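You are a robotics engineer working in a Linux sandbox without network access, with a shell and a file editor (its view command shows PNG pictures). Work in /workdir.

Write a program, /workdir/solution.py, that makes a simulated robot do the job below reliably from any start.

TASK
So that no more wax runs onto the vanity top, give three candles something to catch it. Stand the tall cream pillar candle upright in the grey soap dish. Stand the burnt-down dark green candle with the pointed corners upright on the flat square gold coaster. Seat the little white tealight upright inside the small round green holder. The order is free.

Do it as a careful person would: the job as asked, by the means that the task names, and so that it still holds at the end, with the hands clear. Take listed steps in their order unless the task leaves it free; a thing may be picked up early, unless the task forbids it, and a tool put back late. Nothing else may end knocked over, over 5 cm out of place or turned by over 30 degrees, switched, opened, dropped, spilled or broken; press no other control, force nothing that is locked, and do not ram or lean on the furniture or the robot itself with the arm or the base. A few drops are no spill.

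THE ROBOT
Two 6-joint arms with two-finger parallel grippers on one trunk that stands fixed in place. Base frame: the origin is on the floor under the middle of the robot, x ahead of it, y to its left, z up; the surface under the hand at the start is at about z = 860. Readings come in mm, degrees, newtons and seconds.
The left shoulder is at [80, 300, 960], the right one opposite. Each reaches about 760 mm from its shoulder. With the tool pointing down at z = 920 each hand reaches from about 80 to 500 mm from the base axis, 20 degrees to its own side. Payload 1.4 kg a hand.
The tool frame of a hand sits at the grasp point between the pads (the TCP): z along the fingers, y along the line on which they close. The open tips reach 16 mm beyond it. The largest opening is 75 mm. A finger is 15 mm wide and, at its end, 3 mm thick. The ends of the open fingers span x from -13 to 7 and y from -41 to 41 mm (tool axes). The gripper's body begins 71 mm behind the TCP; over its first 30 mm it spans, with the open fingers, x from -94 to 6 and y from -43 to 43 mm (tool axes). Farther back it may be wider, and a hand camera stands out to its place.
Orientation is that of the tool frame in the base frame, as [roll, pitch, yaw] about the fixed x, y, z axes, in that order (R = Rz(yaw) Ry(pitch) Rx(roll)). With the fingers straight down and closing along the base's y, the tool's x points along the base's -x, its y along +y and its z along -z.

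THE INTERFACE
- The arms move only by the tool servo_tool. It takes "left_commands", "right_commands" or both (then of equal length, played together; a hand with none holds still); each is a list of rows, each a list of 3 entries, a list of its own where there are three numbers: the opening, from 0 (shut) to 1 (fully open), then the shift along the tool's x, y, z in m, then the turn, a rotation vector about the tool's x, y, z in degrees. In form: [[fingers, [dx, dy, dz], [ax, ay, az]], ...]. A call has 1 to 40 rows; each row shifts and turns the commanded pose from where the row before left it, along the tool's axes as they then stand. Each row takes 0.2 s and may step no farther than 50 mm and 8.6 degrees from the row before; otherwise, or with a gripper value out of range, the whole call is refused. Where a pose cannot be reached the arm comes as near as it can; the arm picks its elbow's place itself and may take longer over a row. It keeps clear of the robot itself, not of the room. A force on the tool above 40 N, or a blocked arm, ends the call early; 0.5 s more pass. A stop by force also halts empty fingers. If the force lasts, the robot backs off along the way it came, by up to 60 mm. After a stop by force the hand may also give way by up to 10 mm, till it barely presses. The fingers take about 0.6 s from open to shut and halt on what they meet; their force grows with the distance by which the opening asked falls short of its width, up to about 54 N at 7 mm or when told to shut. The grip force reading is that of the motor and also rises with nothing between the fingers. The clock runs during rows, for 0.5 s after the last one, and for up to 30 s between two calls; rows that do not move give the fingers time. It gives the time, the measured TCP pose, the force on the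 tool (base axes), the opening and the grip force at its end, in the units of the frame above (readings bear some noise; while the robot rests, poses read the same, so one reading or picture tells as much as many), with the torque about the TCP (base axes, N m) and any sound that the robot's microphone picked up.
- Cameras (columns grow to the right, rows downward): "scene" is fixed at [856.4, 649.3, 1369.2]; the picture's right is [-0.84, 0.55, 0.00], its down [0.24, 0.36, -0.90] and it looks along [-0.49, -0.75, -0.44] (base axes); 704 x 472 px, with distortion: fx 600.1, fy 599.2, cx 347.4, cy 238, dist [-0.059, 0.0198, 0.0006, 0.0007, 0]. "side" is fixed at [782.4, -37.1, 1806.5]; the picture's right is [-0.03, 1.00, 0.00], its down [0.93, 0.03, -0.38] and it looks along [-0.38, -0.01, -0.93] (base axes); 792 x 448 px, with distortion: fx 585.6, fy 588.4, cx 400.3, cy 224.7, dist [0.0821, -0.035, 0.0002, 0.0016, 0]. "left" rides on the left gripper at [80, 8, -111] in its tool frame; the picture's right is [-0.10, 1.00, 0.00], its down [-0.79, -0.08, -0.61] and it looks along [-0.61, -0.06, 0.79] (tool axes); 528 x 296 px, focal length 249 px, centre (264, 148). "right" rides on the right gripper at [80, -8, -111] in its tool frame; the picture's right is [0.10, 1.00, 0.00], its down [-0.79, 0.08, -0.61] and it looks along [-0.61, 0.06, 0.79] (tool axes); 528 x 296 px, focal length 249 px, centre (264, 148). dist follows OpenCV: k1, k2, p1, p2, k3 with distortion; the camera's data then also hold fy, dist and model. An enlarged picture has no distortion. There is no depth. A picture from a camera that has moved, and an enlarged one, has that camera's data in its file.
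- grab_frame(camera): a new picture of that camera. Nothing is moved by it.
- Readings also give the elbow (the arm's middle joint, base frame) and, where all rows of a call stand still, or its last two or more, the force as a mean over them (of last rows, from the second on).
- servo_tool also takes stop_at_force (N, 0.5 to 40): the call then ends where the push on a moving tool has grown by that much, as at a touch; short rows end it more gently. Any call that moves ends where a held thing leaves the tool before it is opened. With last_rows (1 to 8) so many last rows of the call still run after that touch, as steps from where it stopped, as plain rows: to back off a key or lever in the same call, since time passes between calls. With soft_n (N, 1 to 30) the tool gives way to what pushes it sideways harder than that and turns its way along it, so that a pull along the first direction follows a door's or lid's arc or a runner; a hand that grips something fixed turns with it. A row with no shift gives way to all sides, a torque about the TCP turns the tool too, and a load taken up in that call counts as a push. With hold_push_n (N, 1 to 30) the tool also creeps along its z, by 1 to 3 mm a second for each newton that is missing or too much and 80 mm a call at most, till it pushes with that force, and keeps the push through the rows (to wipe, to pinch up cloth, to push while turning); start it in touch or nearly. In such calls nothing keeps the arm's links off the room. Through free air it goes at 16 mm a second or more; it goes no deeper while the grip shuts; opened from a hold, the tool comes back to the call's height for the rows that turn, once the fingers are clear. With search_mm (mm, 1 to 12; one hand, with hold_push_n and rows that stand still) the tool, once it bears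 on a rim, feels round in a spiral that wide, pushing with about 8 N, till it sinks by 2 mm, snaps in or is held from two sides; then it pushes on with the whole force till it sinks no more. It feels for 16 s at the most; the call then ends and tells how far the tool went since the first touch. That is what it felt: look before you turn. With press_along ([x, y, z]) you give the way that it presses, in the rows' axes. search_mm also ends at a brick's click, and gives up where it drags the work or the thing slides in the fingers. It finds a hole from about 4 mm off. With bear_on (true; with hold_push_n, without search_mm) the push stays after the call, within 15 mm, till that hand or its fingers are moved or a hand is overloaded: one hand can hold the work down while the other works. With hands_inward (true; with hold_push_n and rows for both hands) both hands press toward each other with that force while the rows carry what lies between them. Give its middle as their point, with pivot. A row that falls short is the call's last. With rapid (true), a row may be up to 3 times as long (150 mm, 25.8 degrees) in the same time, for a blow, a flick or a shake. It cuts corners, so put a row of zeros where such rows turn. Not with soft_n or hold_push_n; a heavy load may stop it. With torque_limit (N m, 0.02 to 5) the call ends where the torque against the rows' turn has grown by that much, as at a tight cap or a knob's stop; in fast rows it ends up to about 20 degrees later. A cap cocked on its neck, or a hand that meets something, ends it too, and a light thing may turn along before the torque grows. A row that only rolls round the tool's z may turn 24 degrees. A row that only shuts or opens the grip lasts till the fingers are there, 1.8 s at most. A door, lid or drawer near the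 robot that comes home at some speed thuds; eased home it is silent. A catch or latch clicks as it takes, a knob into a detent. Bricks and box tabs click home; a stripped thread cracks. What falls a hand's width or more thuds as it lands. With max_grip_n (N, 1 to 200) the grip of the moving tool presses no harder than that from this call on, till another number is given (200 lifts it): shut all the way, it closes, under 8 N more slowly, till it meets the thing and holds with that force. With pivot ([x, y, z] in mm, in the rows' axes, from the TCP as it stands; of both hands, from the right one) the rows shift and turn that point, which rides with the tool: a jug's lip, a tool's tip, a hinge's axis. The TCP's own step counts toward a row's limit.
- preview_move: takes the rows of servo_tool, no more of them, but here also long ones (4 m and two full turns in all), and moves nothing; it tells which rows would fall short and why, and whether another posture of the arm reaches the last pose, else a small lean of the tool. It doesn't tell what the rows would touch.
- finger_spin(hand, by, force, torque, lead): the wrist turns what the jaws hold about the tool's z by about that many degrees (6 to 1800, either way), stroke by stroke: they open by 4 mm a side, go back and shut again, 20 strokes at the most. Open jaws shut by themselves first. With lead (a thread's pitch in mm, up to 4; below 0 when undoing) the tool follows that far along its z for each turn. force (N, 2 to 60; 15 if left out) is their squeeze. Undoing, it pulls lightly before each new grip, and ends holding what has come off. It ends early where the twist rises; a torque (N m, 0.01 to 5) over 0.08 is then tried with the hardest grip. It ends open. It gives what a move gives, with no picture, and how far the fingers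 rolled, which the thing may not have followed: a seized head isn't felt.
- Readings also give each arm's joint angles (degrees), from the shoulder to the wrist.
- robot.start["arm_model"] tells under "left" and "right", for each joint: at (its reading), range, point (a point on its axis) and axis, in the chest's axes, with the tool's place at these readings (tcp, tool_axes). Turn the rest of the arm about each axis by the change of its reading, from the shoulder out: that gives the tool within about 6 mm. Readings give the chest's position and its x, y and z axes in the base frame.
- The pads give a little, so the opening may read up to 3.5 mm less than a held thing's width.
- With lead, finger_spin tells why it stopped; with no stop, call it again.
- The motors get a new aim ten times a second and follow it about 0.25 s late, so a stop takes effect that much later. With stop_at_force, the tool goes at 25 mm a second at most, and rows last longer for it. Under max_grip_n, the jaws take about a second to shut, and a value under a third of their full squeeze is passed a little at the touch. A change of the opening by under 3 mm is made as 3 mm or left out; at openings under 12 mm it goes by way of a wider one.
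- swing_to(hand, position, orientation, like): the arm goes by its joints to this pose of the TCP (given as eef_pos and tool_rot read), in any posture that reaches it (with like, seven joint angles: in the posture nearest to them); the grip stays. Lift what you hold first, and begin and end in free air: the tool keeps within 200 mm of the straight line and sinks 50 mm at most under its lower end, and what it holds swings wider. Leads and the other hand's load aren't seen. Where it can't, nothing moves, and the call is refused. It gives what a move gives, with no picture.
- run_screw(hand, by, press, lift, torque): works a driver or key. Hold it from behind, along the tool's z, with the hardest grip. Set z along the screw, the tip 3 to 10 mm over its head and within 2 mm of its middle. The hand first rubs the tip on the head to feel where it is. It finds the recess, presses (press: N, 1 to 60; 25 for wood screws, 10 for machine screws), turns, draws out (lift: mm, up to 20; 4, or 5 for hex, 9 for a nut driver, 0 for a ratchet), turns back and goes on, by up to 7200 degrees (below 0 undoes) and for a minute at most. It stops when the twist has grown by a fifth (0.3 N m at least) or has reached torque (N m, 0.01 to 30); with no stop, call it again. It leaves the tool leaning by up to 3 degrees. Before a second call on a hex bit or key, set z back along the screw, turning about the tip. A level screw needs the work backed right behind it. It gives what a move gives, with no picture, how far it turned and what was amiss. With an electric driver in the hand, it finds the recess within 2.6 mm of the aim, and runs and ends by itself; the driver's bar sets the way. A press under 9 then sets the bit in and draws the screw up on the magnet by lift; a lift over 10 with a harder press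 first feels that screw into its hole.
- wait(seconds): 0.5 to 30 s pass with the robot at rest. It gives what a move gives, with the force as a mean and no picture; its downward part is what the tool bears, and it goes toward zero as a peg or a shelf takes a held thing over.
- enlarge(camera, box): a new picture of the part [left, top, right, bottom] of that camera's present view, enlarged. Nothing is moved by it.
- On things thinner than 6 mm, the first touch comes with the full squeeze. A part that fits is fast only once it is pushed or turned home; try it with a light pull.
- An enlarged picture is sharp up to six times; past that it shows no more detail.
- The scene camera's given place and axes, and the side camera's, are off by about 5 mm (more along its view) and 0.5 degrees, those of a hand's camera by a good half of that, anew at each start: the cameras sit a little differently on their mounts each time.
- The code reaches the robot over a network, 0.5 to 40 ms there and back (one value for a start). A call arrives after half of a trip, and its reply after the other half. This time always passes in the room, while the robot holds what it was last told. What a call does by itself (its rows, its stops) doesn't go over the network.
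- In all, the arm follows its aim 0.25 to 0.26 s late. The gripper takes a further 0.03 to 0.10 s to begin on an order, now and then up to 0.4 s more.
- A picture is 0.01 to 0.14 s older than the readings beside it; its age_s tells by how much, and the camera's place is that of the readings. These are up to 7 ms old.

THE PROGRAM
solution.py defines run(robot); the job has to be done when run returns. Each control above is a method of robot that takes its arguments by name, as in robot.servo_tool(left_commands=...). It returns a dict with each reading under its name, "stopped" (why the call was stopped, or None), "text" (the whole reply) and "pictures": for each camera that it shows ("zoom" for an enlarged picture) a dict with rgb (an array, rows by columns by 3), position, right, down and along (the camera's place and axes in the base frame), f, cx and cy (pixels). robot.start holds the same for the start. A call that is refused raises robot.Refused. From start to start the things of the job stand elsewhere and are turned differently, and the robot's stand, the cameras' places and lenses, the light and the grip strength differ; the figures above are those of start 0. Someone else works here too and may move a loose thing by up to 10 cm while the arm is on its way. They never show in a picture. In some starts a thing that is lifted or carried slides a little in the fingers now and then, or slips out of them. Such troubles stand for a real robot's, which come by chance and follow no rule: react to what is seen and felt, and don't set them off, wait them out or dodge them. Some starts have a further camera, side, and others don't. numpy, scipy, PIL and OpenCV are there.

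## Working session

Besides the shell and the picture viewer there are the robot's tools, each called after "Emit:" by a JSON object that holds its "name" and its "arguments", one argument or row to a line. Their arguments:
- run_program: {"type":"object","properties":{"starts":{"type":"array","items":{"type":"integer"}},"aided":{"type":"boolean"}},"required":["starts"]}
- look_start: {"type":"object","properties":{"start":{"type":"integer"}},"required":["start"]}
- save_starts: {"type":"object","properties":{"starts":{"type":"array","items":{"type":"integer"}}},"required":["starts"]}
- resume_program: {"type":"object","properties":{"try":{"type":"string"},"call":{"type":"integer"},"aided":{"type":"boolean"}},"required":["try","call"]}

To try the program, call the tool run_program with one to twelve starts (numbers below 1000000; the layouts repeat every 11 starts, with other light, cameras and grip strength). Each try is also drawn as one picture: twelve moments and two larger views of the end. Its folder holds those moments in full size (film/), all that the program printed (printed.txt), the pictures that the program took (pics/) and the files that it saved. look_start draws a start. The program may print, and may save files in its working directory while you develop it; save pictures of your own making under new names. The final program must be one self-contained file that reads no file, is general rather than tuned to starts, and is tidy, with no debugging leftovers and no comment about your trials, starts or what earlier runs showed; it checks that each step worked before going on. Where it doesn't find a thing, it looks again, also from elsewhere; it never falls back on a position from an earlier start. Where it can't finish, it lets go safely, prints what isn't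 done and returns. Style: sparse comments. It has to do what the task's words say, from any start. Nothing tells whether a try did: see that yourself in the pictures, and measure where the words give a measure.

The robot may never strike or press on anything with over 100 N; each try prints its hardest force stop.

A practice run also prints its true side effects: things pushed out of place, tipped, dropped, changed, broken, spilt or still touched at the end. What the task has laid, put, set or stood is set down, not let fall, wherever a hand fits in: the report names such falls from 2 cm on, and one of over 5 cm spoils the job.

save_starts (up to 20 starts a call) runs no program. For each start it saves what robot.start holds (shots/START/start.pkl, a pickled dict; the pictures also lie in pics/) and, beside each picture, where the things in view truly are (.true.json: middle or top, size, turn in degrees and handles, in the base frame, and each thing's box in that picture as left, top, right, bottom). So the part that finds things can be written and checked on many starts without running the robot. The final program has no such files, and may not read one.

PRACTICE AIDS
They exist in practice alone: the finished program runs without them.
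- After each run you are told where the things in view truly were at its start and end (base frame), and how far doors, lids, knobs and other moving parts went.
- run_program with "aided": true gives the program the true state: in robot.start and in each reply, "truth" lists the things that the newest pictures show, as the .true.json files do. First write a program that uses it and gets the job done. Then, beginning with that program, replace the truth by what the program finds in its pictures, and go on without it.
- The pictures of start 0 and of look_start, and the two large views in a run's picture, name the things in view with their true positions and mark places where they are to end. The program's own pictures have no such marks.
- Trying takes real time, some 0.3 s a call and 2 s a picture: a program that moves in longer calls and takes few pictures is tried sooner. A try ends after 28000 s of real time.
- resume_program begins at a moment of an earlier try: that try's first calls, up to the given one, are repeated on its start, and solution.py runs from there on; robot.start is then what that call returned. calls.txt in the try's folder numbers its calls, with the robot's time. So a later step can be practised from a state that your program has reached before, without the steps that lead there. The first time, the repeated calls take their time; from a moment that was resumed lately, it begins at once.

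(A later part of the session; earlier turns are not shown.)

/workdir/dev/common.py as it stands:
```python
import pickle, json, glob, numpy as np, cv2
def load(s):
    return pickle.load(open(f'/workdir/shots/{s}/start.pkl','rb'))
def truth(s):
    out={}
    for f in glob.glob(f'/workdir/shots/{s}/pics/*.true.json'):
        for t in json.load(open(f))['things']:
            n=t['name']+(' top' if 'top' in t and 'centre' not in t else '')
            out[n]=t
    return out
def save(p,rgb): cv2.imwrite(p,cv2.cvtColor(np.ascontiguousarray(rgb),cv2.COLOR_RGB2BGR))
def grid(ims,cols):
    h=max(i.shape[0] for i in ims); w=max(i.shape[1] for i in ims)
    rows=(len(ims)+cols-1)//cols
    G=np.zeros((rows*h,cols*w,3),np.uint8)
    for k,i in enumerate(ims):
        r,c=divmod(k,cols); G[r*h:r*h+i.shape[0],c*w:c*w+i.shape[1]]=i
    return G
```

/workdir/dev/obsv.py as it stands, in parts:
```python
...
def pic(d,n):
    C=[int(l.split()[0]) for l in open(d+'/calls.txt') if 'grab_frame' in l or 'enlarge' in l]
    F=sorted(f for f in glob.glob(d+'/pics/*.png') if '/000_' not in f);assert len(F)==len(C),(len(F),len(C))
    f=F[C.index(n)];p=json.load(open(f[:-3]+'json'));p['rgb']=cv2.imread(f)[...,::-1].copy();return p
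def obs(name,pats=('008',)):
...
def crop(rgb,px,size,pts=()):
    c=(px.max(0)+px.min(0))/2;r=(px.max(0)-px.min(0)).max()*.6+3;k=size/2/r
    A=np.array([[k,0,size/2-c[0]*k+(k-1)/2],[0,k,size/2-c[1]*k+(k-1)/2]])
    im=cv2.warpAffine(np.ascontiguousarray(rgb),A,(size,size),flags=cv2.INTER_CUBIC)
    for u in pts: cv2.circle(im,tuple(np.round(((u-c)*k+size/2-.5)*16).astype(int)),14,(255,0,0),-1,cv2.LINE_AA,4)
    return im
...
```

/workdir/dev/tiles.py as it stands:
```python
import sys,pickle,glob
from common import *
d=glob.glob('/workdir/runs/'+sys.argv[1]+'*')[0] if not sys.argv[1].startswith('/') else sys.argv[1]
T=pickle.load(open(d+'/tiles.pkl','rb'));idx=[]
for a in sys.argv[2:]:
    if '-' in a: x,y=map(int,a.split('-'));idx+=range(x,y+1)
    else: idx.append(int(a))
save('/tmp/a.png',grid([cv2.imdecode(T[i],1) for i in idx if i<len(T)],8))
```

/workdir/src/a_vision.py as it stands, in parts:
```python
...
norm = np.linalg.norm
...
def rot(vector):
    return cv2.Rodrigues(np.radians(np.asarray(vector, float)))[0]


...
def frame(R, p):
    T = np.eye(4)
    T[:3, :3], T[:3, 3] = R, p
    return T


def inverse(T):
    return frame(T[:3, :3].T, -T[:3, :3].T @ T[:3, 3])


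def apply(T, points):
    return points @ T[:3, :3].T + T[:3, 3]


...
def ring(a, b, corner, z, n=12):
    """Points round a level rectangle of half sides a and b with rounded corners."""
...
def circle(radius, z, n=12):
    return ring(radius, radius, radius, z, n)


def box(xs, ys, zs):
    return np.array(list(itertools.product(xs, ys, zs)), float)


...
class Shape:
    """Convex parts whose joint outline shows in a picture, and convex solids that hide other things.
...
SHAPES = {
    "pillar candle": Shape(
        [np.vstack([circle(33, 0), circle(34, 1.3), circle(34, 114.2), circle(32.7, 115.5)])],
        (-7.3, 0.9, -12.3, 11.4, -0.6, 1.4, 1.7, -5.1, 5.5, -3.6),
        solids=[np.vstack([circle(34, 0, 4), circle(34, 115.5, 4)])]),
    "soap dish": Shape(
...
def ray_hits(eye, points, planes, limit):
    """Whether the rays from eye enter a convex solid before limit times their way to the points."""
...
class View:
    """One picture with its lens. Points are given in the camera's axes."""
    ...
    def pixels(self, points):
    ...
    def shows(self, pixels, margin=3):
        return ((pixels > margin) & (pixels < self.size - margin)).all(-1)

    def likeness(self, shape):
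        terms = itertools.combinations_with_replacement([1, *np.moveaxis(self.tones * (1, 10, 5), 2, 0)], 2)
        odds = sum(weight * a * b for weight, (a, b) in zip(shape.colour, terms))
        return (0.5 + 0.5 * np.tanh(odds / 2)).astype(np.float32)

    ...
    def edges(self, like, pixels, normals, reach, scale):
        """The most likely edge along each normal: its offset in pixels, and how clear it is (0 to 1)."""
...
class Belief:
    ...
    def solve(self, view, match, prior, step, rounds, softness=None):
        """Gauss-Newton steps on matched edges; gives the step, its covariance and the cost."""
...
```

View /tmp/a.png

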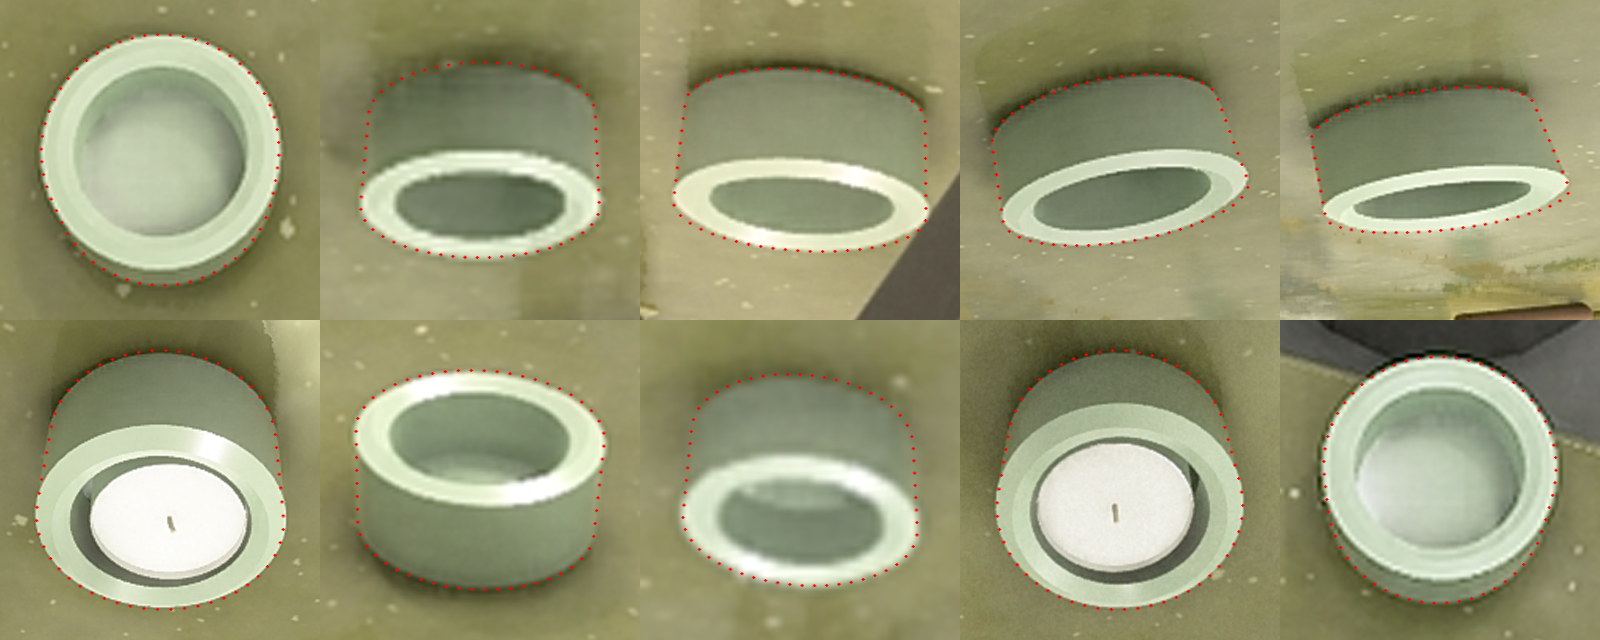

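```bash
cd /workdir/dev; python obsv.py 'green candle' 2.2
```

```text
211 {'name': 'burnt-down candle', 'centre': [650.0, -132.0, 892.0], 'size': [63.0, 60.0, 64.0], 'yaw': -90.0, 'tilt': 0, 'foot_top_z': [860.0, 924.0]}
14
```

View /tmp/a.png

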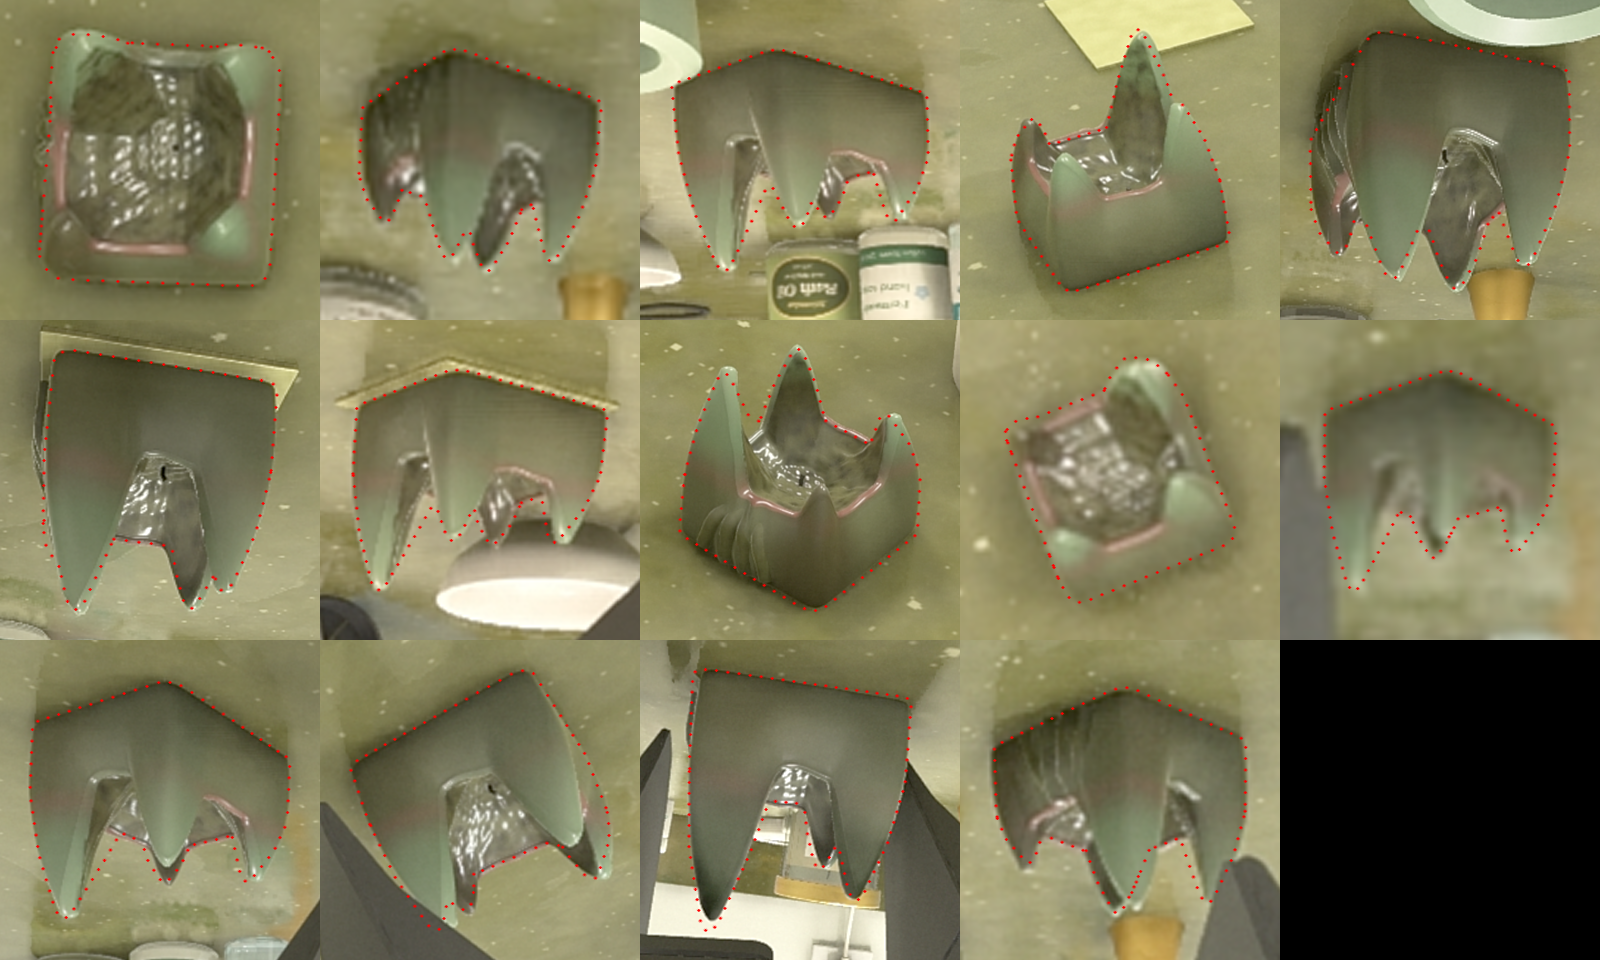

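```bash
cd /workdir/dev; cat > refit.py <<'E'
from obsv import *
from scipy.spatial import cKDTree
def outline_idx(v,shape,pose,count):
    eye=inverse(pose)[:3,3];out=[];off=0
    for index,part in enumerate(shape.parts):
        flat=v.pixels(apply(pose,part));order=cv2.convexHull(flat.astype(np.float32),returnPoints=False)[:,0]
        sides=np.roll(flat[order],-1,0)-flat[order];L=norm(sides,axis=1)+1e-9;ends=np.cumsum(L)
        if index==0: sp=ends[-1]/count
        al=np.arange(sp/2,ends[-1],sp);k=np.searchsorted(ends,al);t=1-(ends[k]-al)/L[k]
        i0,i1=order[k],np.roll(order,-1)[k];on=part[i0]*(1-t[:,None])+part[i1]*t[:,None]
        n=sides[k,::-1]*[1,-1]/L[k,None];be=on+np.c_[n,np.zeros(len(k))]@pose[:3,:3]*.3;free=np.ones(len(k),bool)
        for o,pl in enumerate(shape.own_planes):
            if o!=index: free&=~ray_hits(eye,be,pl,np.inf)
        out.append((i0[free]+off,i1[free]+off,t[free,None],n[free]));off+=len(part)
    return [np.concatenate(z) for z in zip(*out)]
def refit(name,model,p0,sig,O,spans=(3,2.5,2,1.5,1.5,1.2,1.2),show=15):
    p0=np.array(p0,float);p=p0.copy();n=len(p);V=[]
    for o in O:
        P=pic(o['d'],o['n']);v=View(o['cam'],P);V.append(dict(o=o,v=v,like=v.likeness(SHAPES[name]),y=np.zeros(6),tree=cKDTree(o['good']),rgb=P['rgb']))
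    S=np.array([.7,.7,2,2,2,1.5])
    pose=lambda w,y:w['o']['rel']@frame(rot(y[:3]),y[3:])
    for span in spans:
        sh=Shape(model(p),None);X=np.vstack(sh.parts);dX=[(np.vstack(model(p+1e-3*e))-X)/1e-3 for e in np.eye(n)]
        A=np.diag(1/np.array(sig,float)**2*np.ones(n));b=-A@(p-p0);keep=[];R=[];Q=[]
        for w in V:
            v=w['v'];T=pose(w,w['y']);sc=v.focal[0]/apply(T,sh.middle)[2];i0,i1,t,N=outline_idx(v,sh,T,100)
            mix=lambda Z:Z[i0]*(1-t)+Z[i1]*t
            pts=mix(X);px=v.pixels(apply(T,pts));ok=v.shows(px)&((w['tree'].query(pts)[0]<4)|(w['o']['cover']>.97))
            off,cl=v.edges(w['like'],px,N,max(span*sc,1.5),sc);r=-off/sc;w['px']=px[ok]
            f=lambda T2,q:((v.pixels(apply(T2,q))-px)*N).sum(1)/sc/1e-3
            Jp=np.array([f(T,pts+1e-3*mix(d)) for d in dX]).T;Jy=np.array([f(pose(w,w['y']+1e-3*e),pts) for e in np.eye(6)]).T
            s=np.hypot(.3,.3/sc);W=ok*cl/(1+(r/(.3*span))**2)/s**2*.2
            Ay=np.diag(1/S**2)+Jy.T@(Jy*W[:,None]);by=-w['y']/S**2-Jy.T@(W*r);C=Jp.T@(Jy*W[:,None]);Ai=np.linalg.inv(Ay)
            A+=Jp.T@(Jp*W[:,None])-C@Ai@C.T;b+=-Jp.T@(W*r)-C@Ai@by;keep.append((Ai,by,C));R.append(abs(r[ok&(cl>.5)]));Q.append((cl*(abs(r)<np.hypot(.65,.6/sc)))[ok].mean())
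        dp=np.linalg.solve(A,b);p+=dp
        for w,(Ai,by,C) in zip(V,keep): w['y']+=Ai@(by-C.T@dp)
        print('span',span,'med %.2f'%np.median(np.concatenate(R)),'q(.5) %.2f'%np.mean(Q))
    print('p',np.round(p,1).tolist(),'\nsd',np.sqrt(np.diag(np.linalg.inv(A))).round(1).tolist(),'\nmean y',np.mean([w['y'] for w in V],0),'sd y',np.std([w['y'] for w in V],0))
    save('/tmp/a.png',grid([crop((255*(w['rgb']/255)**.7).astype(np.uint8),w['px'],320,w['px']) for w in V[::max(1,len(V)//show)][:show]],5))
    return p
def pick(name,dist,most=3,pats=('008',),held=False,cover=.7):
    out=[];keys=[]
    for o in obs(name,pats):
        e=inverse(o['rel'])[:3,3];u=e/norm(e)
        key=np.r_[u*10,np.log(norm(e))*3] if SHAPES[name].period else np.r_[u[2]*14,np.log(norm(e))*3]
        if (o['held'] and not held) or o['cover']<cover or sum(norm(key-k)<dist for k in keys)>=most or (o['truth'] and norm(o['W'][:2,3]-o['truth']['centre'][:2])>10): continue
        keys.append(key);out.append(o)
    print(len(out),'views');return out
E
cat > rg.py <<'E'
from refit import *
def horn2(sx,sy,wx,wy,mx,my,mr,tx,ty,h):
    foot=ring(wx/2,wy/2,2,23.7,2)+[27.7-wx/2,27.7-wy/2,0]
    return np.vstack([foot,circle(mr,(23.7+h)/2,2)+[mx,my,0],circle(2.2,h-2,2)+[tx,ty,0],circle(.8,h,2)+[tx,ty,0]])*[sx,sy,1]
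def model(p):
    a,b,c,z0,a2,b2,c2,z1,sx,sy,am,bm=p[:12]
    top=ring(a2,b2,c2,z1,3);top[:,2]+=top[:,0]*sx/28+top[:,1]*sy/28
    H=[horn2(*s,*p[12+8*k:20+8*k]) for k,s in enumerate([(1,1),(-1,1),(-1,-1),(1,-1)])]
    x0,x1,d,zb,zt=p[44:49]
    return [np.vstack([ring(a,b,c,z0,3),ring(am,bm,c,12,3),top]),*H,np.vstack([box((x0,x1),(-d,),(z0,zb)),box((x0,x1),(-27,),(z0,zt))])]
p0=[29.2,29.2,5,.5,27.7,27.7,3,23.7,0,0,28.7,28.7]
for tip,h,w in((18,46.7,15),(18.5,53.6,17),(19.2,63,22),(20,39.5,12.5)):
    lo=(27.7-w+tip)/2-1.7;hi=tip/2+16.3;p0+=[w,w,(lo+hi)/2,(lo+hi)/2,(hi-lo)/2+.5,tip,tip,h]
p0+=[-10,15,32,12,23]
sig=[.15,.15,2,1,1,1,1,2,2,2,1,1]+[3,3,2,2,2,2,2,2]*4+[4,4,1,4,3]
refit('green candle',model,p0,sig,pick('green candle',1.5,3))
E
python rg.py
```

```text
42 views
span 3 med 0.47 q(.5) 0.64
span 2.5 med 0.31 q(.5) 0.74
span 2 med 0.28 q(.5) 0.77
span 1.5 med 0.25 q(.5) 0.79
span 1.5 med 0.24 q(.5) 0.79
span 1.2 med 0.23 q(.5) 0.81
span 1.2 med 0.22 q(.5) 0.81
p [29.2, 29.0, 6.1, 0.6, 27.3, 27.6, 1.8, 24.2, 0.2, -0.1, 29.4, 29.1, 12.0, 18.1, 20.7, 18.7, 6.6, 20.3, 18.2, 46.2, 16.7, 13.0, 19.3, 19.9, 6.5, 18.5, 18.2, 53.7, 22.6, 19.1, 19.6, 18.1, 8.0, 19.0, 18.4, 62.9, 10.8, 13.1, 20.3, 19.9, 3.9, 21.5, 20.0, 40.1, -9.3, 13.9, 31.7, 12.5, 22.5] 
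sd [0.1, 0.1, 0.2, 0.2, 0.2, 0.2, 0.6, 0.3, 0.2, 0.1, 0.1, 0.2, 1.0, 0.4, 0.2, 0.2, 0.1, 0.2, 0.2, 0.3, 0.6, 0.8, 0.2, 0.2, 0.1, 0.2, 0.2, 0.2, 0.2, 0.6, 0.2, 0.1, 0.1, 0.2, 0.2, 0.2, 0.7, 0.5, 0.8, 0.5, 0.7, 0.2, 0.2, 0.3, 0.4, 0.5, 0.1, 0.8, 2.1] 
mean y [ 0.03 -0.07  0.45 -0.16  0.12 -0.05] sd y [0.3  0.22 0.48 0.47 0.35 0.32]
```

View /tmp/a.png

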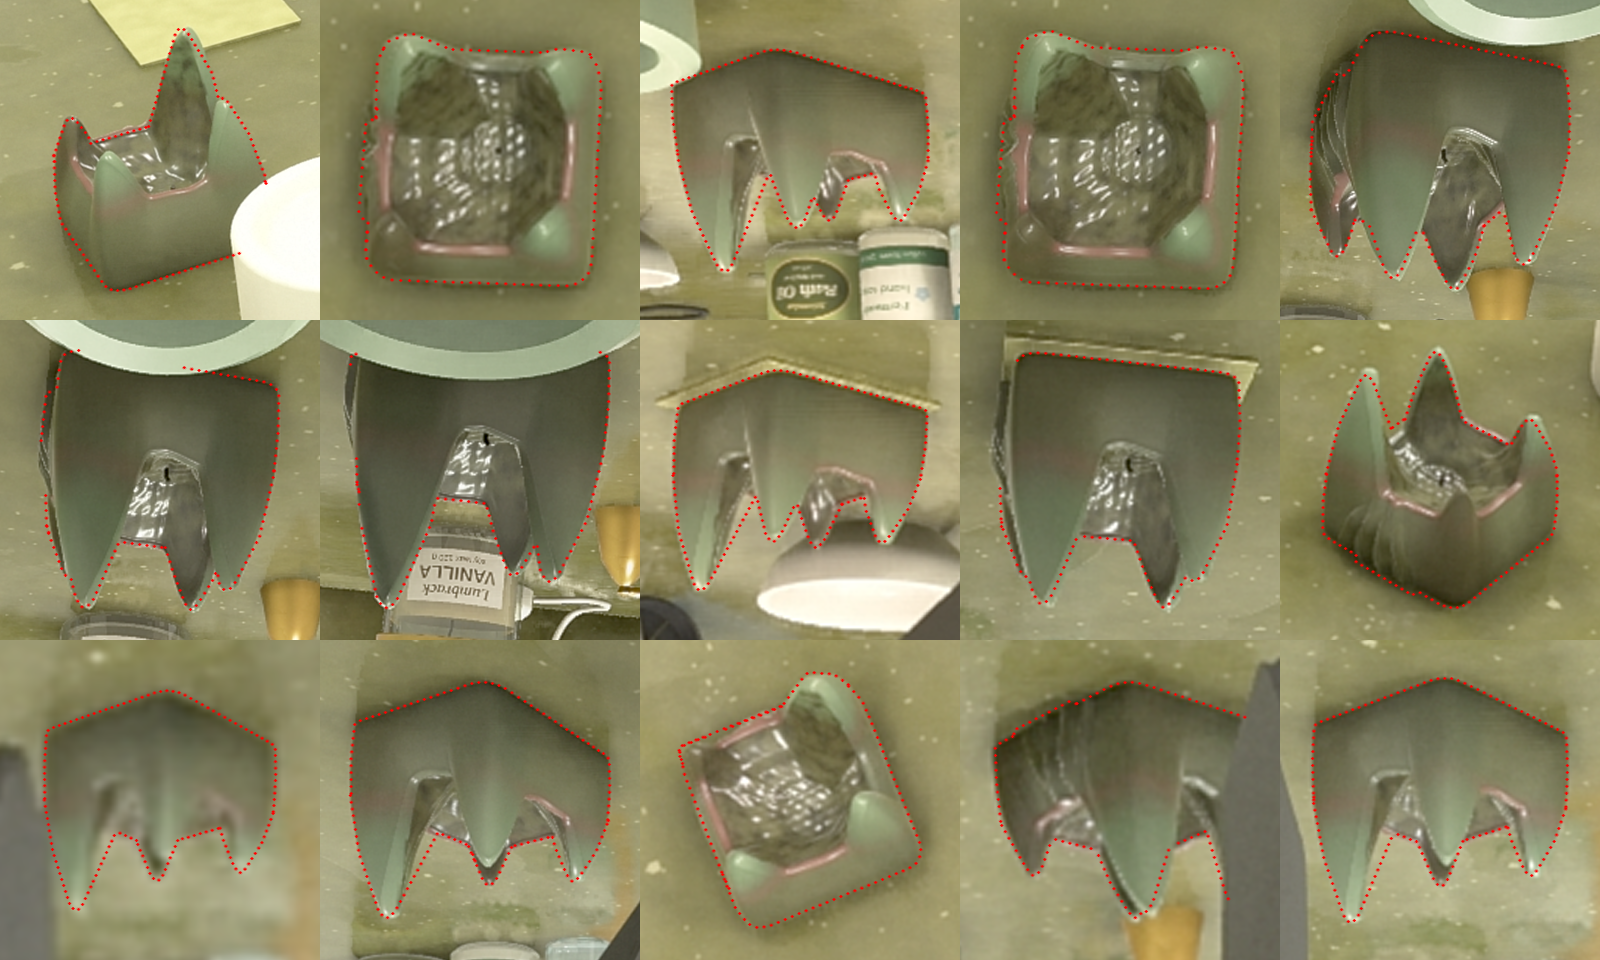

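```bash
cd /workdir/dev; cat > rh.py <<'E'
from refit import *
sp=(2,1.5,1.5,1.2,1.2)
print('holder');refit('holder',lambda p:[np.vstack([circle(p[0],p[1]),circle(p[2],p[3]),circle(p[4],26)])],[28.8,.5,29.5,3,29.9],[2,1,1,2,.1],pick('holder',.7,3),sp)
print('pillar');refit('pillar candle',lambda p:[np.vstack([circle(p[0],0),circle(p[1],p[2]),circle(p[1],p[3]),circle(p[4],p[5])])],[33,34,1.3,114.2,32.7,115.5],[1,.1,1,1,1,1],pick('pillar candle',1,2),sp)
print('tealight');refit('tealight',lambda p:[circle(p[0],p[1])],[19,16],[1,.3],pick('tealight',.7,3),sp)
print('dish');refit('soap dish',lambda p:[np.vstack([ring(*p[:4]),ring(*p[4:8]),ring(*p[8:12])])],[53,35,22.7,1.7,62.3,44.8,25,23.5,59,41,24,14],[2,2,3,1,.1,.3,3,.5,2,2,3,.1],pick('soap dish',1.3,2),sp)
E
python rh.py
```

```text
holder
36 views
span 2 med 0.24 q(.5) 0.85
span 1.5 med 0.11 q(.5) 0.93
span 1.5 med 0.10 q(.5) 0.93
span 1.2 med 0.09 q(.5) 0.93
span 1.2 med 0.09 q(.5) 0.93
p [28.5, 1.4, 29.0, 2.4, 30.0] 
sd [0.2, 0.2, 0.1, 0.2, 0.0] 
mean y [-0.01 -0.03 -0.06  0.05  0.1  -0.56] sd y [0.36 0.22 0.1  0.43 0.51 0.58]
pillar
20 views
span 2 med 0.17 q(.5) 0.95
span 1.5 med 0.10 q(.5) 0.96
span 1.5 med 0.10 q(.5) 0.97
span 1.2 med 0.10 q(.5) 0.97
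span 1.2 med 0.10 q(.5) 0.97
p [33.2, 34.1, 1.0, 114.0, 33.0, 115.2] 
sd [0.4, 0.0, 0.3, 0.4, 0.3, 0.3] 
mean y [-0.    0.    0.02 -0.02  0.1   0.17] sd y [0.08 0.08 0.24 0.31 0.41 0.29]
tealight
42 viewsTraceback (most recent call last):
  File "/workdir/dev/rh.py", line 5, in <module>
    print('tealight');refit('tealight',lambda p:[circle(p[0],p[1])],[19,16],[1,.3],pick('tealight',.7,3),sp)
                      ~~~~~^^^^^^^^^^^^^^^^^^^^^^^^^^^^^^^^^^^^^^^^^^^^^^^^^^^^^^^^^^^^^^^^^^^^^^^^^^^^^^^^^
  File "/workdir/dev/refit.py", line 23, in refit
    sh=Shape(model(p),None);X=np.vstack(sh.parts);dX=[(np.vstack(model(p+1e-3*e))-X)/1e-3 for e in np.eye(n)]
  File "<string>", line 126, in __init__
  File "scipy/spatial/_qhull.pyx", line 2492, in scipy.spatial._qhull.ConvexHull.__init__
  File "scipy/spatial/_qhull.pyx", line 356, in scipy.spatial._qhull._Qhull.__init__
scipy.spatial._qhull.QhullError: QH6154 Qhull precision error: Initial simplex is flat (facet 1 is coplanar with the interior point)

While executing:  | qhull i Qt
Options selected for Qhull 2020.2.r 2020/08/31:
  run-id 1518027808  incidence  Qtriangulate  _pre-merge  _zero-centrum
  _max-width 38  Error-roundoff 2.6e-14  _one-merge 1.8e-13
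  _near-inside 9.2e-13  Visible-distance 5.3e-14  U-max-coplanar 5.3e-14
  Width-outside 1.1e-13  _wide-facet 3.2e-13  _maxoutside 2.1e-13

The input to qhull appears to be less than 3 dimensional, or a
computation has overflowed.

Qhull could not construct a clearly convex simplex from points:
- p12(v4): 1.2e-15    19    16
- p38(v3): -3.5e-15   -19    16
- p0(v2):    19     0    16
- p25(v1):   -19 2.3e-15    16

The center point is coplanar with a facet, or a vertex is coplanar
with a neighboring facet.  The maximum round off error for
computing distances is 2.6e-14.  The center point, facets and distances
to the center point are as follows:

center point -8.882e-16 5.817e-16       16

facet p38 p0 p25 distance=    0
facet p12 p0 p25 distance=    0
facet p12 p38 p25 distance=    0
facet p12 p38 p0 distance=    0

These points either have a maximum or minimum x-coordinate, or
they maximize the determinant for k coordinates.  Trial points
are first selected from points that maximize a coordinate.

The min and max coordinates for each dimension are:
  0:       -19        19  difference=   38
  1:       -19        19  difference=   38
  2:        16        16  difference=    0

If the input should be full dimensional, you have several options that
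may determine an initial simplex:
  - use 'QJ'  to joggle the input and make it full dimensional
  - use 'QbB' to scale the points to the unit cube
  - use 'QR0' to randomly rotate the input for different maximum points
  - use 'Qs'  to search all points for the initial simplex
  - use 'En'  to specify a maximum roundoff error less than 2.6e-14.
  - trace execution with 'T3' to see the determinant for each point.

If the input is lower dimensional:
  - use 'QJ' to joggle the input and make it full dimensional
  - use 'Qbk:0Bk:0' to delete coordinate k from the input.  You should
    pick the coordinate with the least range.  The hull will have the
    correct topology.
  - determine the flat containing the points, rotate the points
    into a coordinate plane, and delete the other coordinates.
  - add one or more points to make the input full dimensional.
```

View /tmp/a.png

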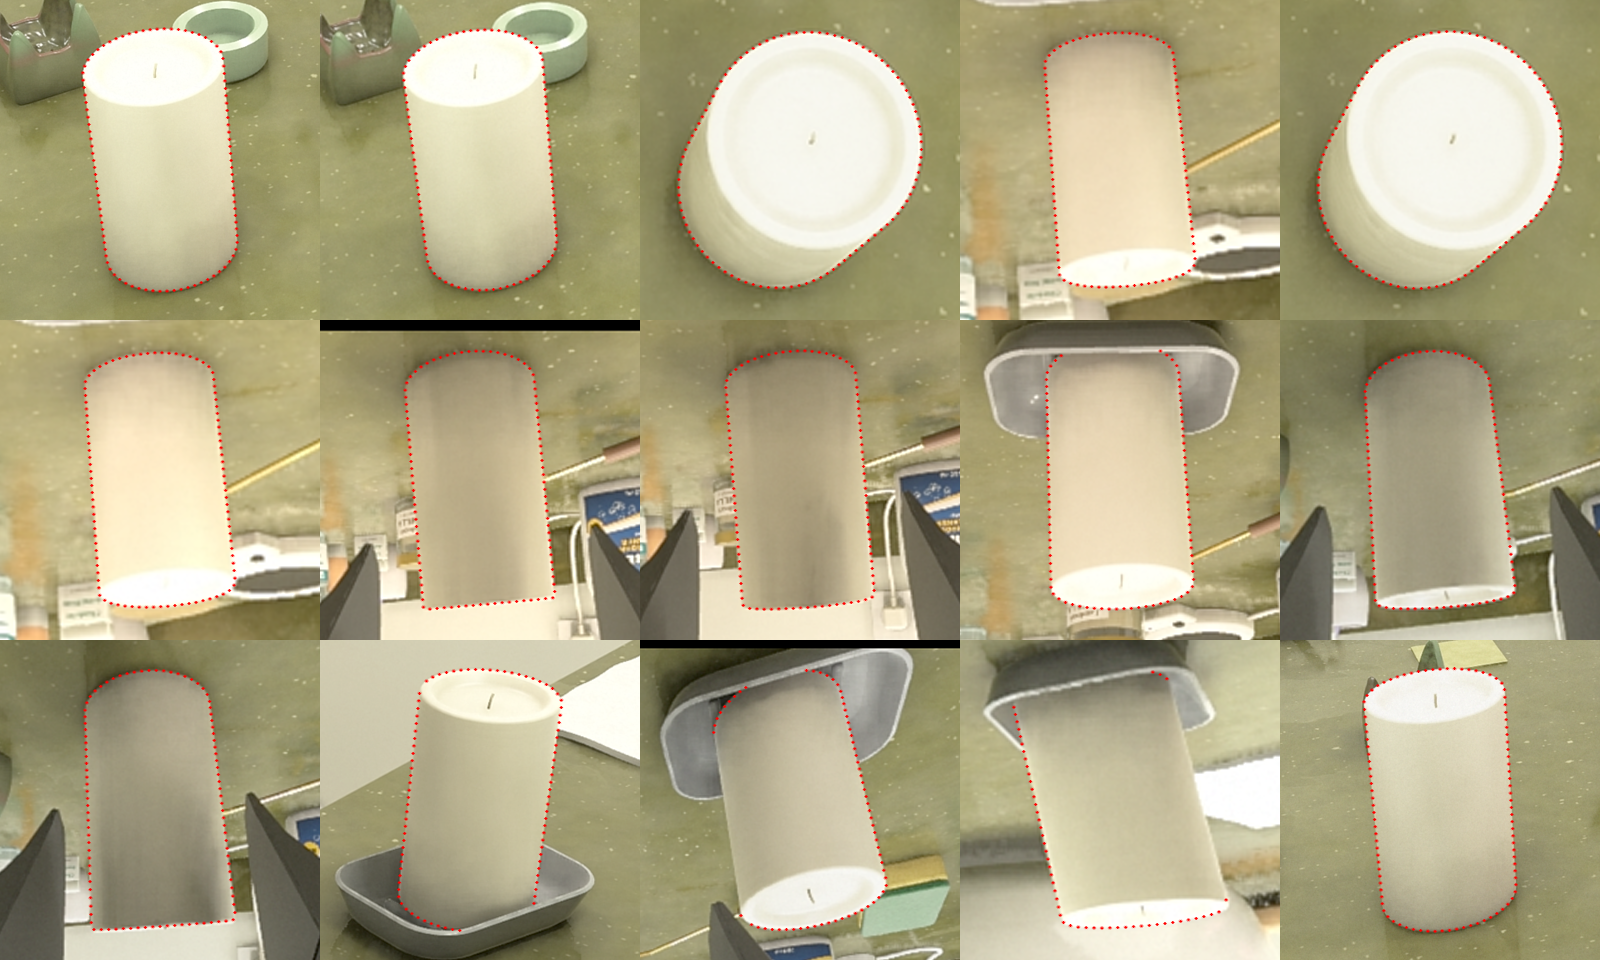

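```bash
cd /workdir/dev; sed -i 's/sh=Shape(model(p),None)/sh=Shape(model(p),None,solids=SHAPES[name].solids)/' refit.py; sed -i "/^print('holder')/d;/^print('pillar')/d" rh.py; python rh.py 2>&1 | tail -20
```

```text
tealight
42 views
span 2 med 0.13 q(.5) 0.98
span 1.5 med 0.08 q(.5) 0.99
span 1.5 med 0.08 q(.5) 0.99
span 1.2 med 0.07 q(.5) 0.99
span 1.2 med 0.07 q(.5) 0.99
p [19.0, 16.0] 
sd [0.0, 0.2] 
mean y [-0.05 -0.06  0.    0.04 -0.02 -0.  ] sd y [0.42 0.33 0.05 0.24 0.14 0.33]
dish
28 views
span 2 med 0.27 q(.5) 0.87
span 1.5 med 0.15 q(.5) 0.90
span 1.5 med 0.15 q(.5) 0.90
span 1.2 med 0.14 q(.5) 0.90
span 1.2 med 0.14 q(.5) 0.91
p [53.9, 36.5, 24.5, 2.6, 62.2, 44.6, 25.1, 23.4, 59.3, 40.8, 24.9, 14.0] 
sd [0.3, 0.3, 0.6, 0.4, 0.1, 0.1, 0.2, 0.3, 0.5, 0.5, 1.6, 0.1] 
mean y [-0.01 -0.05  0.01 -0.06 -0.07  0.02] sd y [0.23 0.19 0.19 0.25 0.3  0.31]
```

View /tmp/a.png

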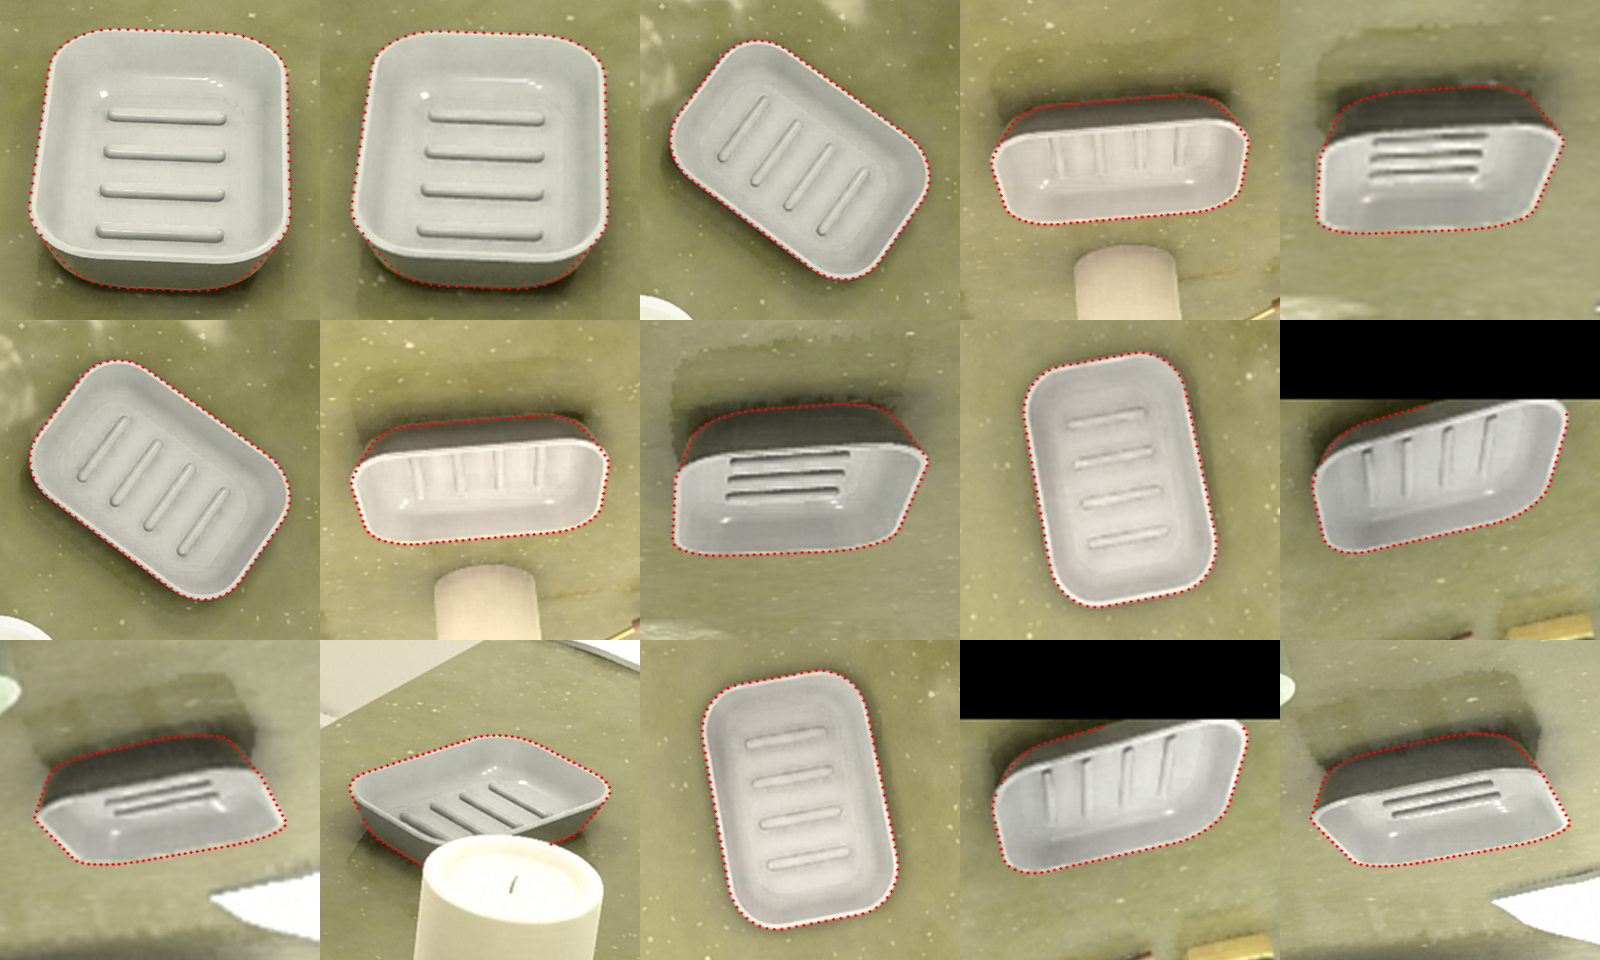

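```bash
cd /workdir/runs/008_start3; sed -n '1,56p' trace.txt | cut -c1-190; cd ../../dev; python tiles.py 008_start3 19-35 41-44 216-218
```

```text
# prepare
  c1 2s mv l n5 at [ 288.3  302.4 1011.8] miss [ 0.   0.7 -0.   0.1  0.3 -4.4] lead [0. 0. 0.] gap 75.0 0.1 F [0.4, 0.8, -2.5]
# park left
  c2 4s mv l n8 at [ 299.4  329.2 1069. ] miss [ 0.1  0.7  0.3 -0.6 -0.8 -1. ] lead [0. 0. 0.] gap 75.0 0.1 F [2.5, 0.8, 0.8]
   fingers left fingers q0.83 [-0.1 -0.1  0.1  2.2 -3.2 -1.3]
  c4 6s mv r n5 at [ 379.3 -296.8 1009.9] miss [-0.   0.8  0.1  1.3  0.4 -5.6] lead [0. 0. 0.] gap 75.0 0.0 F [-5.5, 0.5, -3.5]
# park right
  c5 8s mv r n8 at [ 302.9 -329.7 1070.7] miss [-0.3 -0.2 -0.   2.9  0.3  0.7] lead [0. 0. 0.] gap 75.0 0.1 F [2.7, -0.2, 1.2]
   fingers right fingers q0.86 [-0.1 -0.   0.1 -1.2  0.9 -3.9]
# find ['pillar candle', 'soap dish', 'green candle', 'coaster', 'tealight', 'holder']
   t2 c8 see pillar scene q1.00 c1.00 k0.8 ok  [621.2 224.3 860. ] yaw-2 lean0.1 d1.2 err [ 4.2 -5.7  0.5] tilt 0 
   t3 c9 see soap d scene q0.82 c1.00 k0.9 ok  [415.6 334.9 859.9] yaw60 lean0.0 d1.2 err [ 3.6 -5.1 -0.1] tilt 0 
   t4 c10 see green  scene q0.22 c1.00 k0.4 FAIL  [414.2 109.8 860. ] yaw-116 lean0.0 d0.0 err [-187.1   92.5   -0. ] tilt 0 
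   t5 c11 see green  scene q0.21 c1.00 k0.4 FAIL  [414.4 109.5 860. ] yaw-25 lean0.0 d0.0 err [-186.3   90.2    0. ] tilt 0 
   t6 c12 see coaste scene q0.91 c0.84 k0.7 ok  [ 544.  -126.4  860. ] yaw-0 lean0.1 d1.4 err [ 4.  -6.4 -0. ] tilt 0 
   t7 c13 see tealig scene q1.00 c1.00 k0.9 ok  [436.5   2.5 860. ] yaw-23 lean0.1 d0.4 err [ 3.5 -6.5  0.5] tilt 0 
   t8 c14 see holder scene q0.72 c1.00 k1.0 ok  [412.3 106.  860. ] yaw11 lean0.1 d1.2 err [ 2.3 -8.  -0. ] tilt 0 
   t9 c16 see green  side  q0.62 c1.00 k0.7 FAIL  [603.6  18.4 860. ] yaw179 lean0.0 d0.0 err [ 3.6  1.9 -0. ] tilt 0 
   t10 c17 see green  side  q0.58 c1.00 k0.8 FAIL  [605.   19.6 860. ] yaw-1 lean0.0 d0.0 err [ 5.   0.1 -0. ] tilt 0 
   t11 c19 see green  left  q0.82 c1.00 k0.8 ok  [597.1  29.3 860. ] yaw0 lean0.0 d2.2 err [-2.8  9.8  0. ] tilt 0 H [ 1.1  1.6 -0.6  0.2 -0.1  0.5]
   t12 c20 see pillar scene q0.96 c1.00 k0.9 ok  [620.6 225.  860.1] yaw-1 lean0.0 d0.4 err [ 3.6 -5.1  0.6] tilt 0 
   t13 c20 see soap d scene q0.77 c1.00 k0.8 ok  [415.2 335.3 859.9] yaw60 lean0.0 d0.2 err [ 3.2 -4.7 -0.1] tilt 0 
   t14 c20 see coaste scene q0.87 c0.81 k0.8 ok  [ 544.3 -123.8  860. ] yaw-0 lean0.1 d0.2 err [ 4.3 -3.8 -0. ] tilt 0 
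   t15 c20 see tealig scene q0.79 c1.00 k1.0 ok  [436.5   3.1 860. ] yaw-23 lean0.1 d0.8 err [ 3.5 -5.8  0.5] tilt 0 
   t16 c20 see holder scene q0.72 c1.00 k1.0 ok  [412.  105.5 859.9] yaw12 lean0.1 d1.0 err [ 2.  -8.5 -0.1] tilt 0 
   t17 c21 see pillar side  q1.00 c1.00 k1.0 ok  [621.4 229.  860.1] yaw-6 lean0.0 d4.3 err [ 4.4 -1.   0.6] tilt 0 
   t18 c21 see soap d side  q1.00 c1.00 k1.0 ok  [416.2 339.1 859.9] yaw60 lean0.0 d0.4 err [ 4.2 -0.9 -0.1] tilt 0 
   t19 c21 see green  side  q0.55 c1.00 k0.8 FAIL  [597.1  29.3 860. ] yaw0 lean0.0 d0.0 err [-2.8  9.8  0. ] tilt 0 
   t20 c21 see coaste side  q1.00 c1.00 k1.0 ok  [ 544.2 -121.7  859.9] yaw-0 lean0.1 d1.3 err [ 4.2 -1.7 -0.1] tilt 0 
   t21 c21 see tealig side  q1.00 c1.00 k1.0 ok  [437.1   7.9 860.4] yaw-21 lean0.2 d2.4 err [ 4.1 -1.1  0.9] tilt 0 
   t22 c21 see holder side  q0.88 c1.00 k1.0 ok  [414.2 113.  860.6] yaw11 lean0.1 d3.1 err [ 4.1 -1.   0.6] tilt 0 
   t23 c22 see pillar left  q0.93 c0.72 k0.9 ok MOVED [615.3 235.2 860.2] yaw18 lean0.1 d8.7 err [-1.8  5.2  0.7] tilt 0 H [ 1.9  1.3 -1.5  3.1 -0.   4.9]
   t24 c22 see soap d left  q1.00 c0.51 k1.0 ok  [414.1 341.6 859.5] yaw60 lean0.0 d2.9 err [ 2.1  1.6 -0.5] tilt 0 H [ 1.9  1.4 -1.5 -1.7 -0.2  6.7]
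   t25 c22 see green  left  q0.85 c1.00 k0.9 ok  [600.3  25.2 860. ] yaw1 lean0.0 d0.5 err [ 0.3  5.7 -0. ] tilt 0 H [ 2.   1.4 -1.5 -1.7 -0.1  6.5]
   t26 c22 see coaste left  q0.98 c0.78 k0.9 ok  [ 541.8 -119.5  859.6] yaw-0 lean0.1 d0.2 err [ 1.8  0.5 -0.4] tilt 0 H [ 2.4  1.4 -1.4 -1.4  1.   6. ]
   t27 c22 see tealig left  q1.00 c1.00 k1.0 ok  [434.5   9.5 860. ] yaw-21 lean0.2 d0.2 err [1.5 0.6 0.5] tilt 0 H [ 2.4  1.6 -1.5 -2.2  1.1  5.2]
   t28 c22 see holder left  q0.92 c1.00 k0.9 ok  [411.7 114.1 860.7] yaw11 lean0.1 d0.4 err [1.7 0.1 0.7] tilt 0 H [ 2.4  1.4 -1.5 -1.6  1.1  5.5]
   t29 c23 see pillar right q0.30 c0.41 k0.7 FAIL  [619.  231.1 860.2] yaw16 lean0.0 d0.0 err [2.  1.1 0.7] tilt 0 
   t30 c23 see soap d right q0.67 c1.00 k0.9 ok MOVED [437.8 389.1 859.5] yaw52 lean0.0 d53.6 err [25.8 49.1 -0.5] tilt 0 H [ 0.3 -0.7 -0.5  1.1 -0.2  1. ]
   t31 c23 see green  right q0.73 c0.82 k0.9 ok  [604.   21.4 860. ] yaw2 lean0.0 d3.3 err [4.  1.9 0. ] tilt 0 H [ 0.1 -0.6 -0.   7.7  4.8  3.9]
   t32 c23 see coaste right q1.00 c1.00 k0.9 ok  [ 539.3 -119.   859.5] yaw-1 lean0.1 d6.3 err [-0.7  1.  -0.5] tilt 0 H [-0.6 -0.4 -1.7  2.8 -4.4  4.6]
   t33 c23 see tealig right q1.00 c1.00 k1.0 ok  [432.5  10.6 860. ] yaw-20 lean0.2 d0.1 err [-0.5  1.6  0.5] tilt 0 H [-0.7 -0.5 -2.   3.6 -5.2  5. ]
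   t34 c23 see holder right q0.88 c1.00 k1.0 ok MOVED [411.2 122.  860.7] yaw28 lean0.1 d6.6 err [1.2 8.  0.7] tilt 0 H [-0.6 -0.5 -2.   3.6 -5.1  5. ]
# done? pillar candle False [   6.1 -245.7   -8.4] lean 0.0
# find ('soap dish', 'pillar candle')
   t35 c24 see soap d scene q0.73 c1.00 k0.9 ok MOVED [413.3 342.8 859.5] yaw60 lean0.1 d23.4 err [ 1.3  2.8 -0.5] tilt 0 
   t36 c24 see pillar scene q0.98 c1.00 k0.9 ok  [618.1 231.3 860.2] yaw6 lean0.0 d0.7 err [1.1 1.3 0.7] tilt 0 
   t37 c25 see soap d side  q0.99 c1.00 k1.0 ok  [413.2 342.5 859.4] yaw60 lean0.1 d0.3 err [ 1.2  2.5 -0.6] tilt 0 
   t38 c25 see pillar side  q1.00 c1.00 k1.0 ok  [618.1 231.4 860.2] yaw6 lean0.0 d0.1 err [1.1 1.4 0.7] tilt 0 
   t39 c26 see soap d left  q1.00 c0.51 k1.0 ok  [413.1 342.5 859.5] yaw60 lean0.1 d0.0 err [ 1.1  2.6 -0.5] tilt 0 H [ 2.5  1.4 -1.3 -0.   1.9  4.5]
   t40 c26 see pillar left  q0.93 c0.72 k0.9 ok  [618.  231.3 860.2] yaw7 lean0.0 d0.1 err [1.  1.3 0.7] tilt 0 H [ 2.5  1.4 -1.3 -0.1  2.   4.8]
   t41 c27 see soap d right q0.67 c1.00 k0.8 ok MOVED [411.8 356.6 859.5] yaw61 lean0.1 d14.1 err [-0.2 16.6 -0.5] tilt 0 H [-0.5 -0.5 -1.9  3.  -4.   4.4]
   t42 c27 see pillar right q0.66 c0.40 k0.7 ok MOVED [620.4 243.5 860.2] yaw31 lean0.0 d12.5 err [ 3.4 13.5  0.7] tilt 0 H [-0.4 -0.5 -1.9  3.1 -3.8  4.4]
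# approach pillar candle
# plan left -11.757864942033294 33
  c28 29s mv l n10 at [537.9 260.7 964.4] miss [ 0.1  0.2 -0.2 -4.2  0.9 -0.8] lead [0. 0. 0.] gap 75.0 0.1 F [-7.7, 1.6, -1.0]
```

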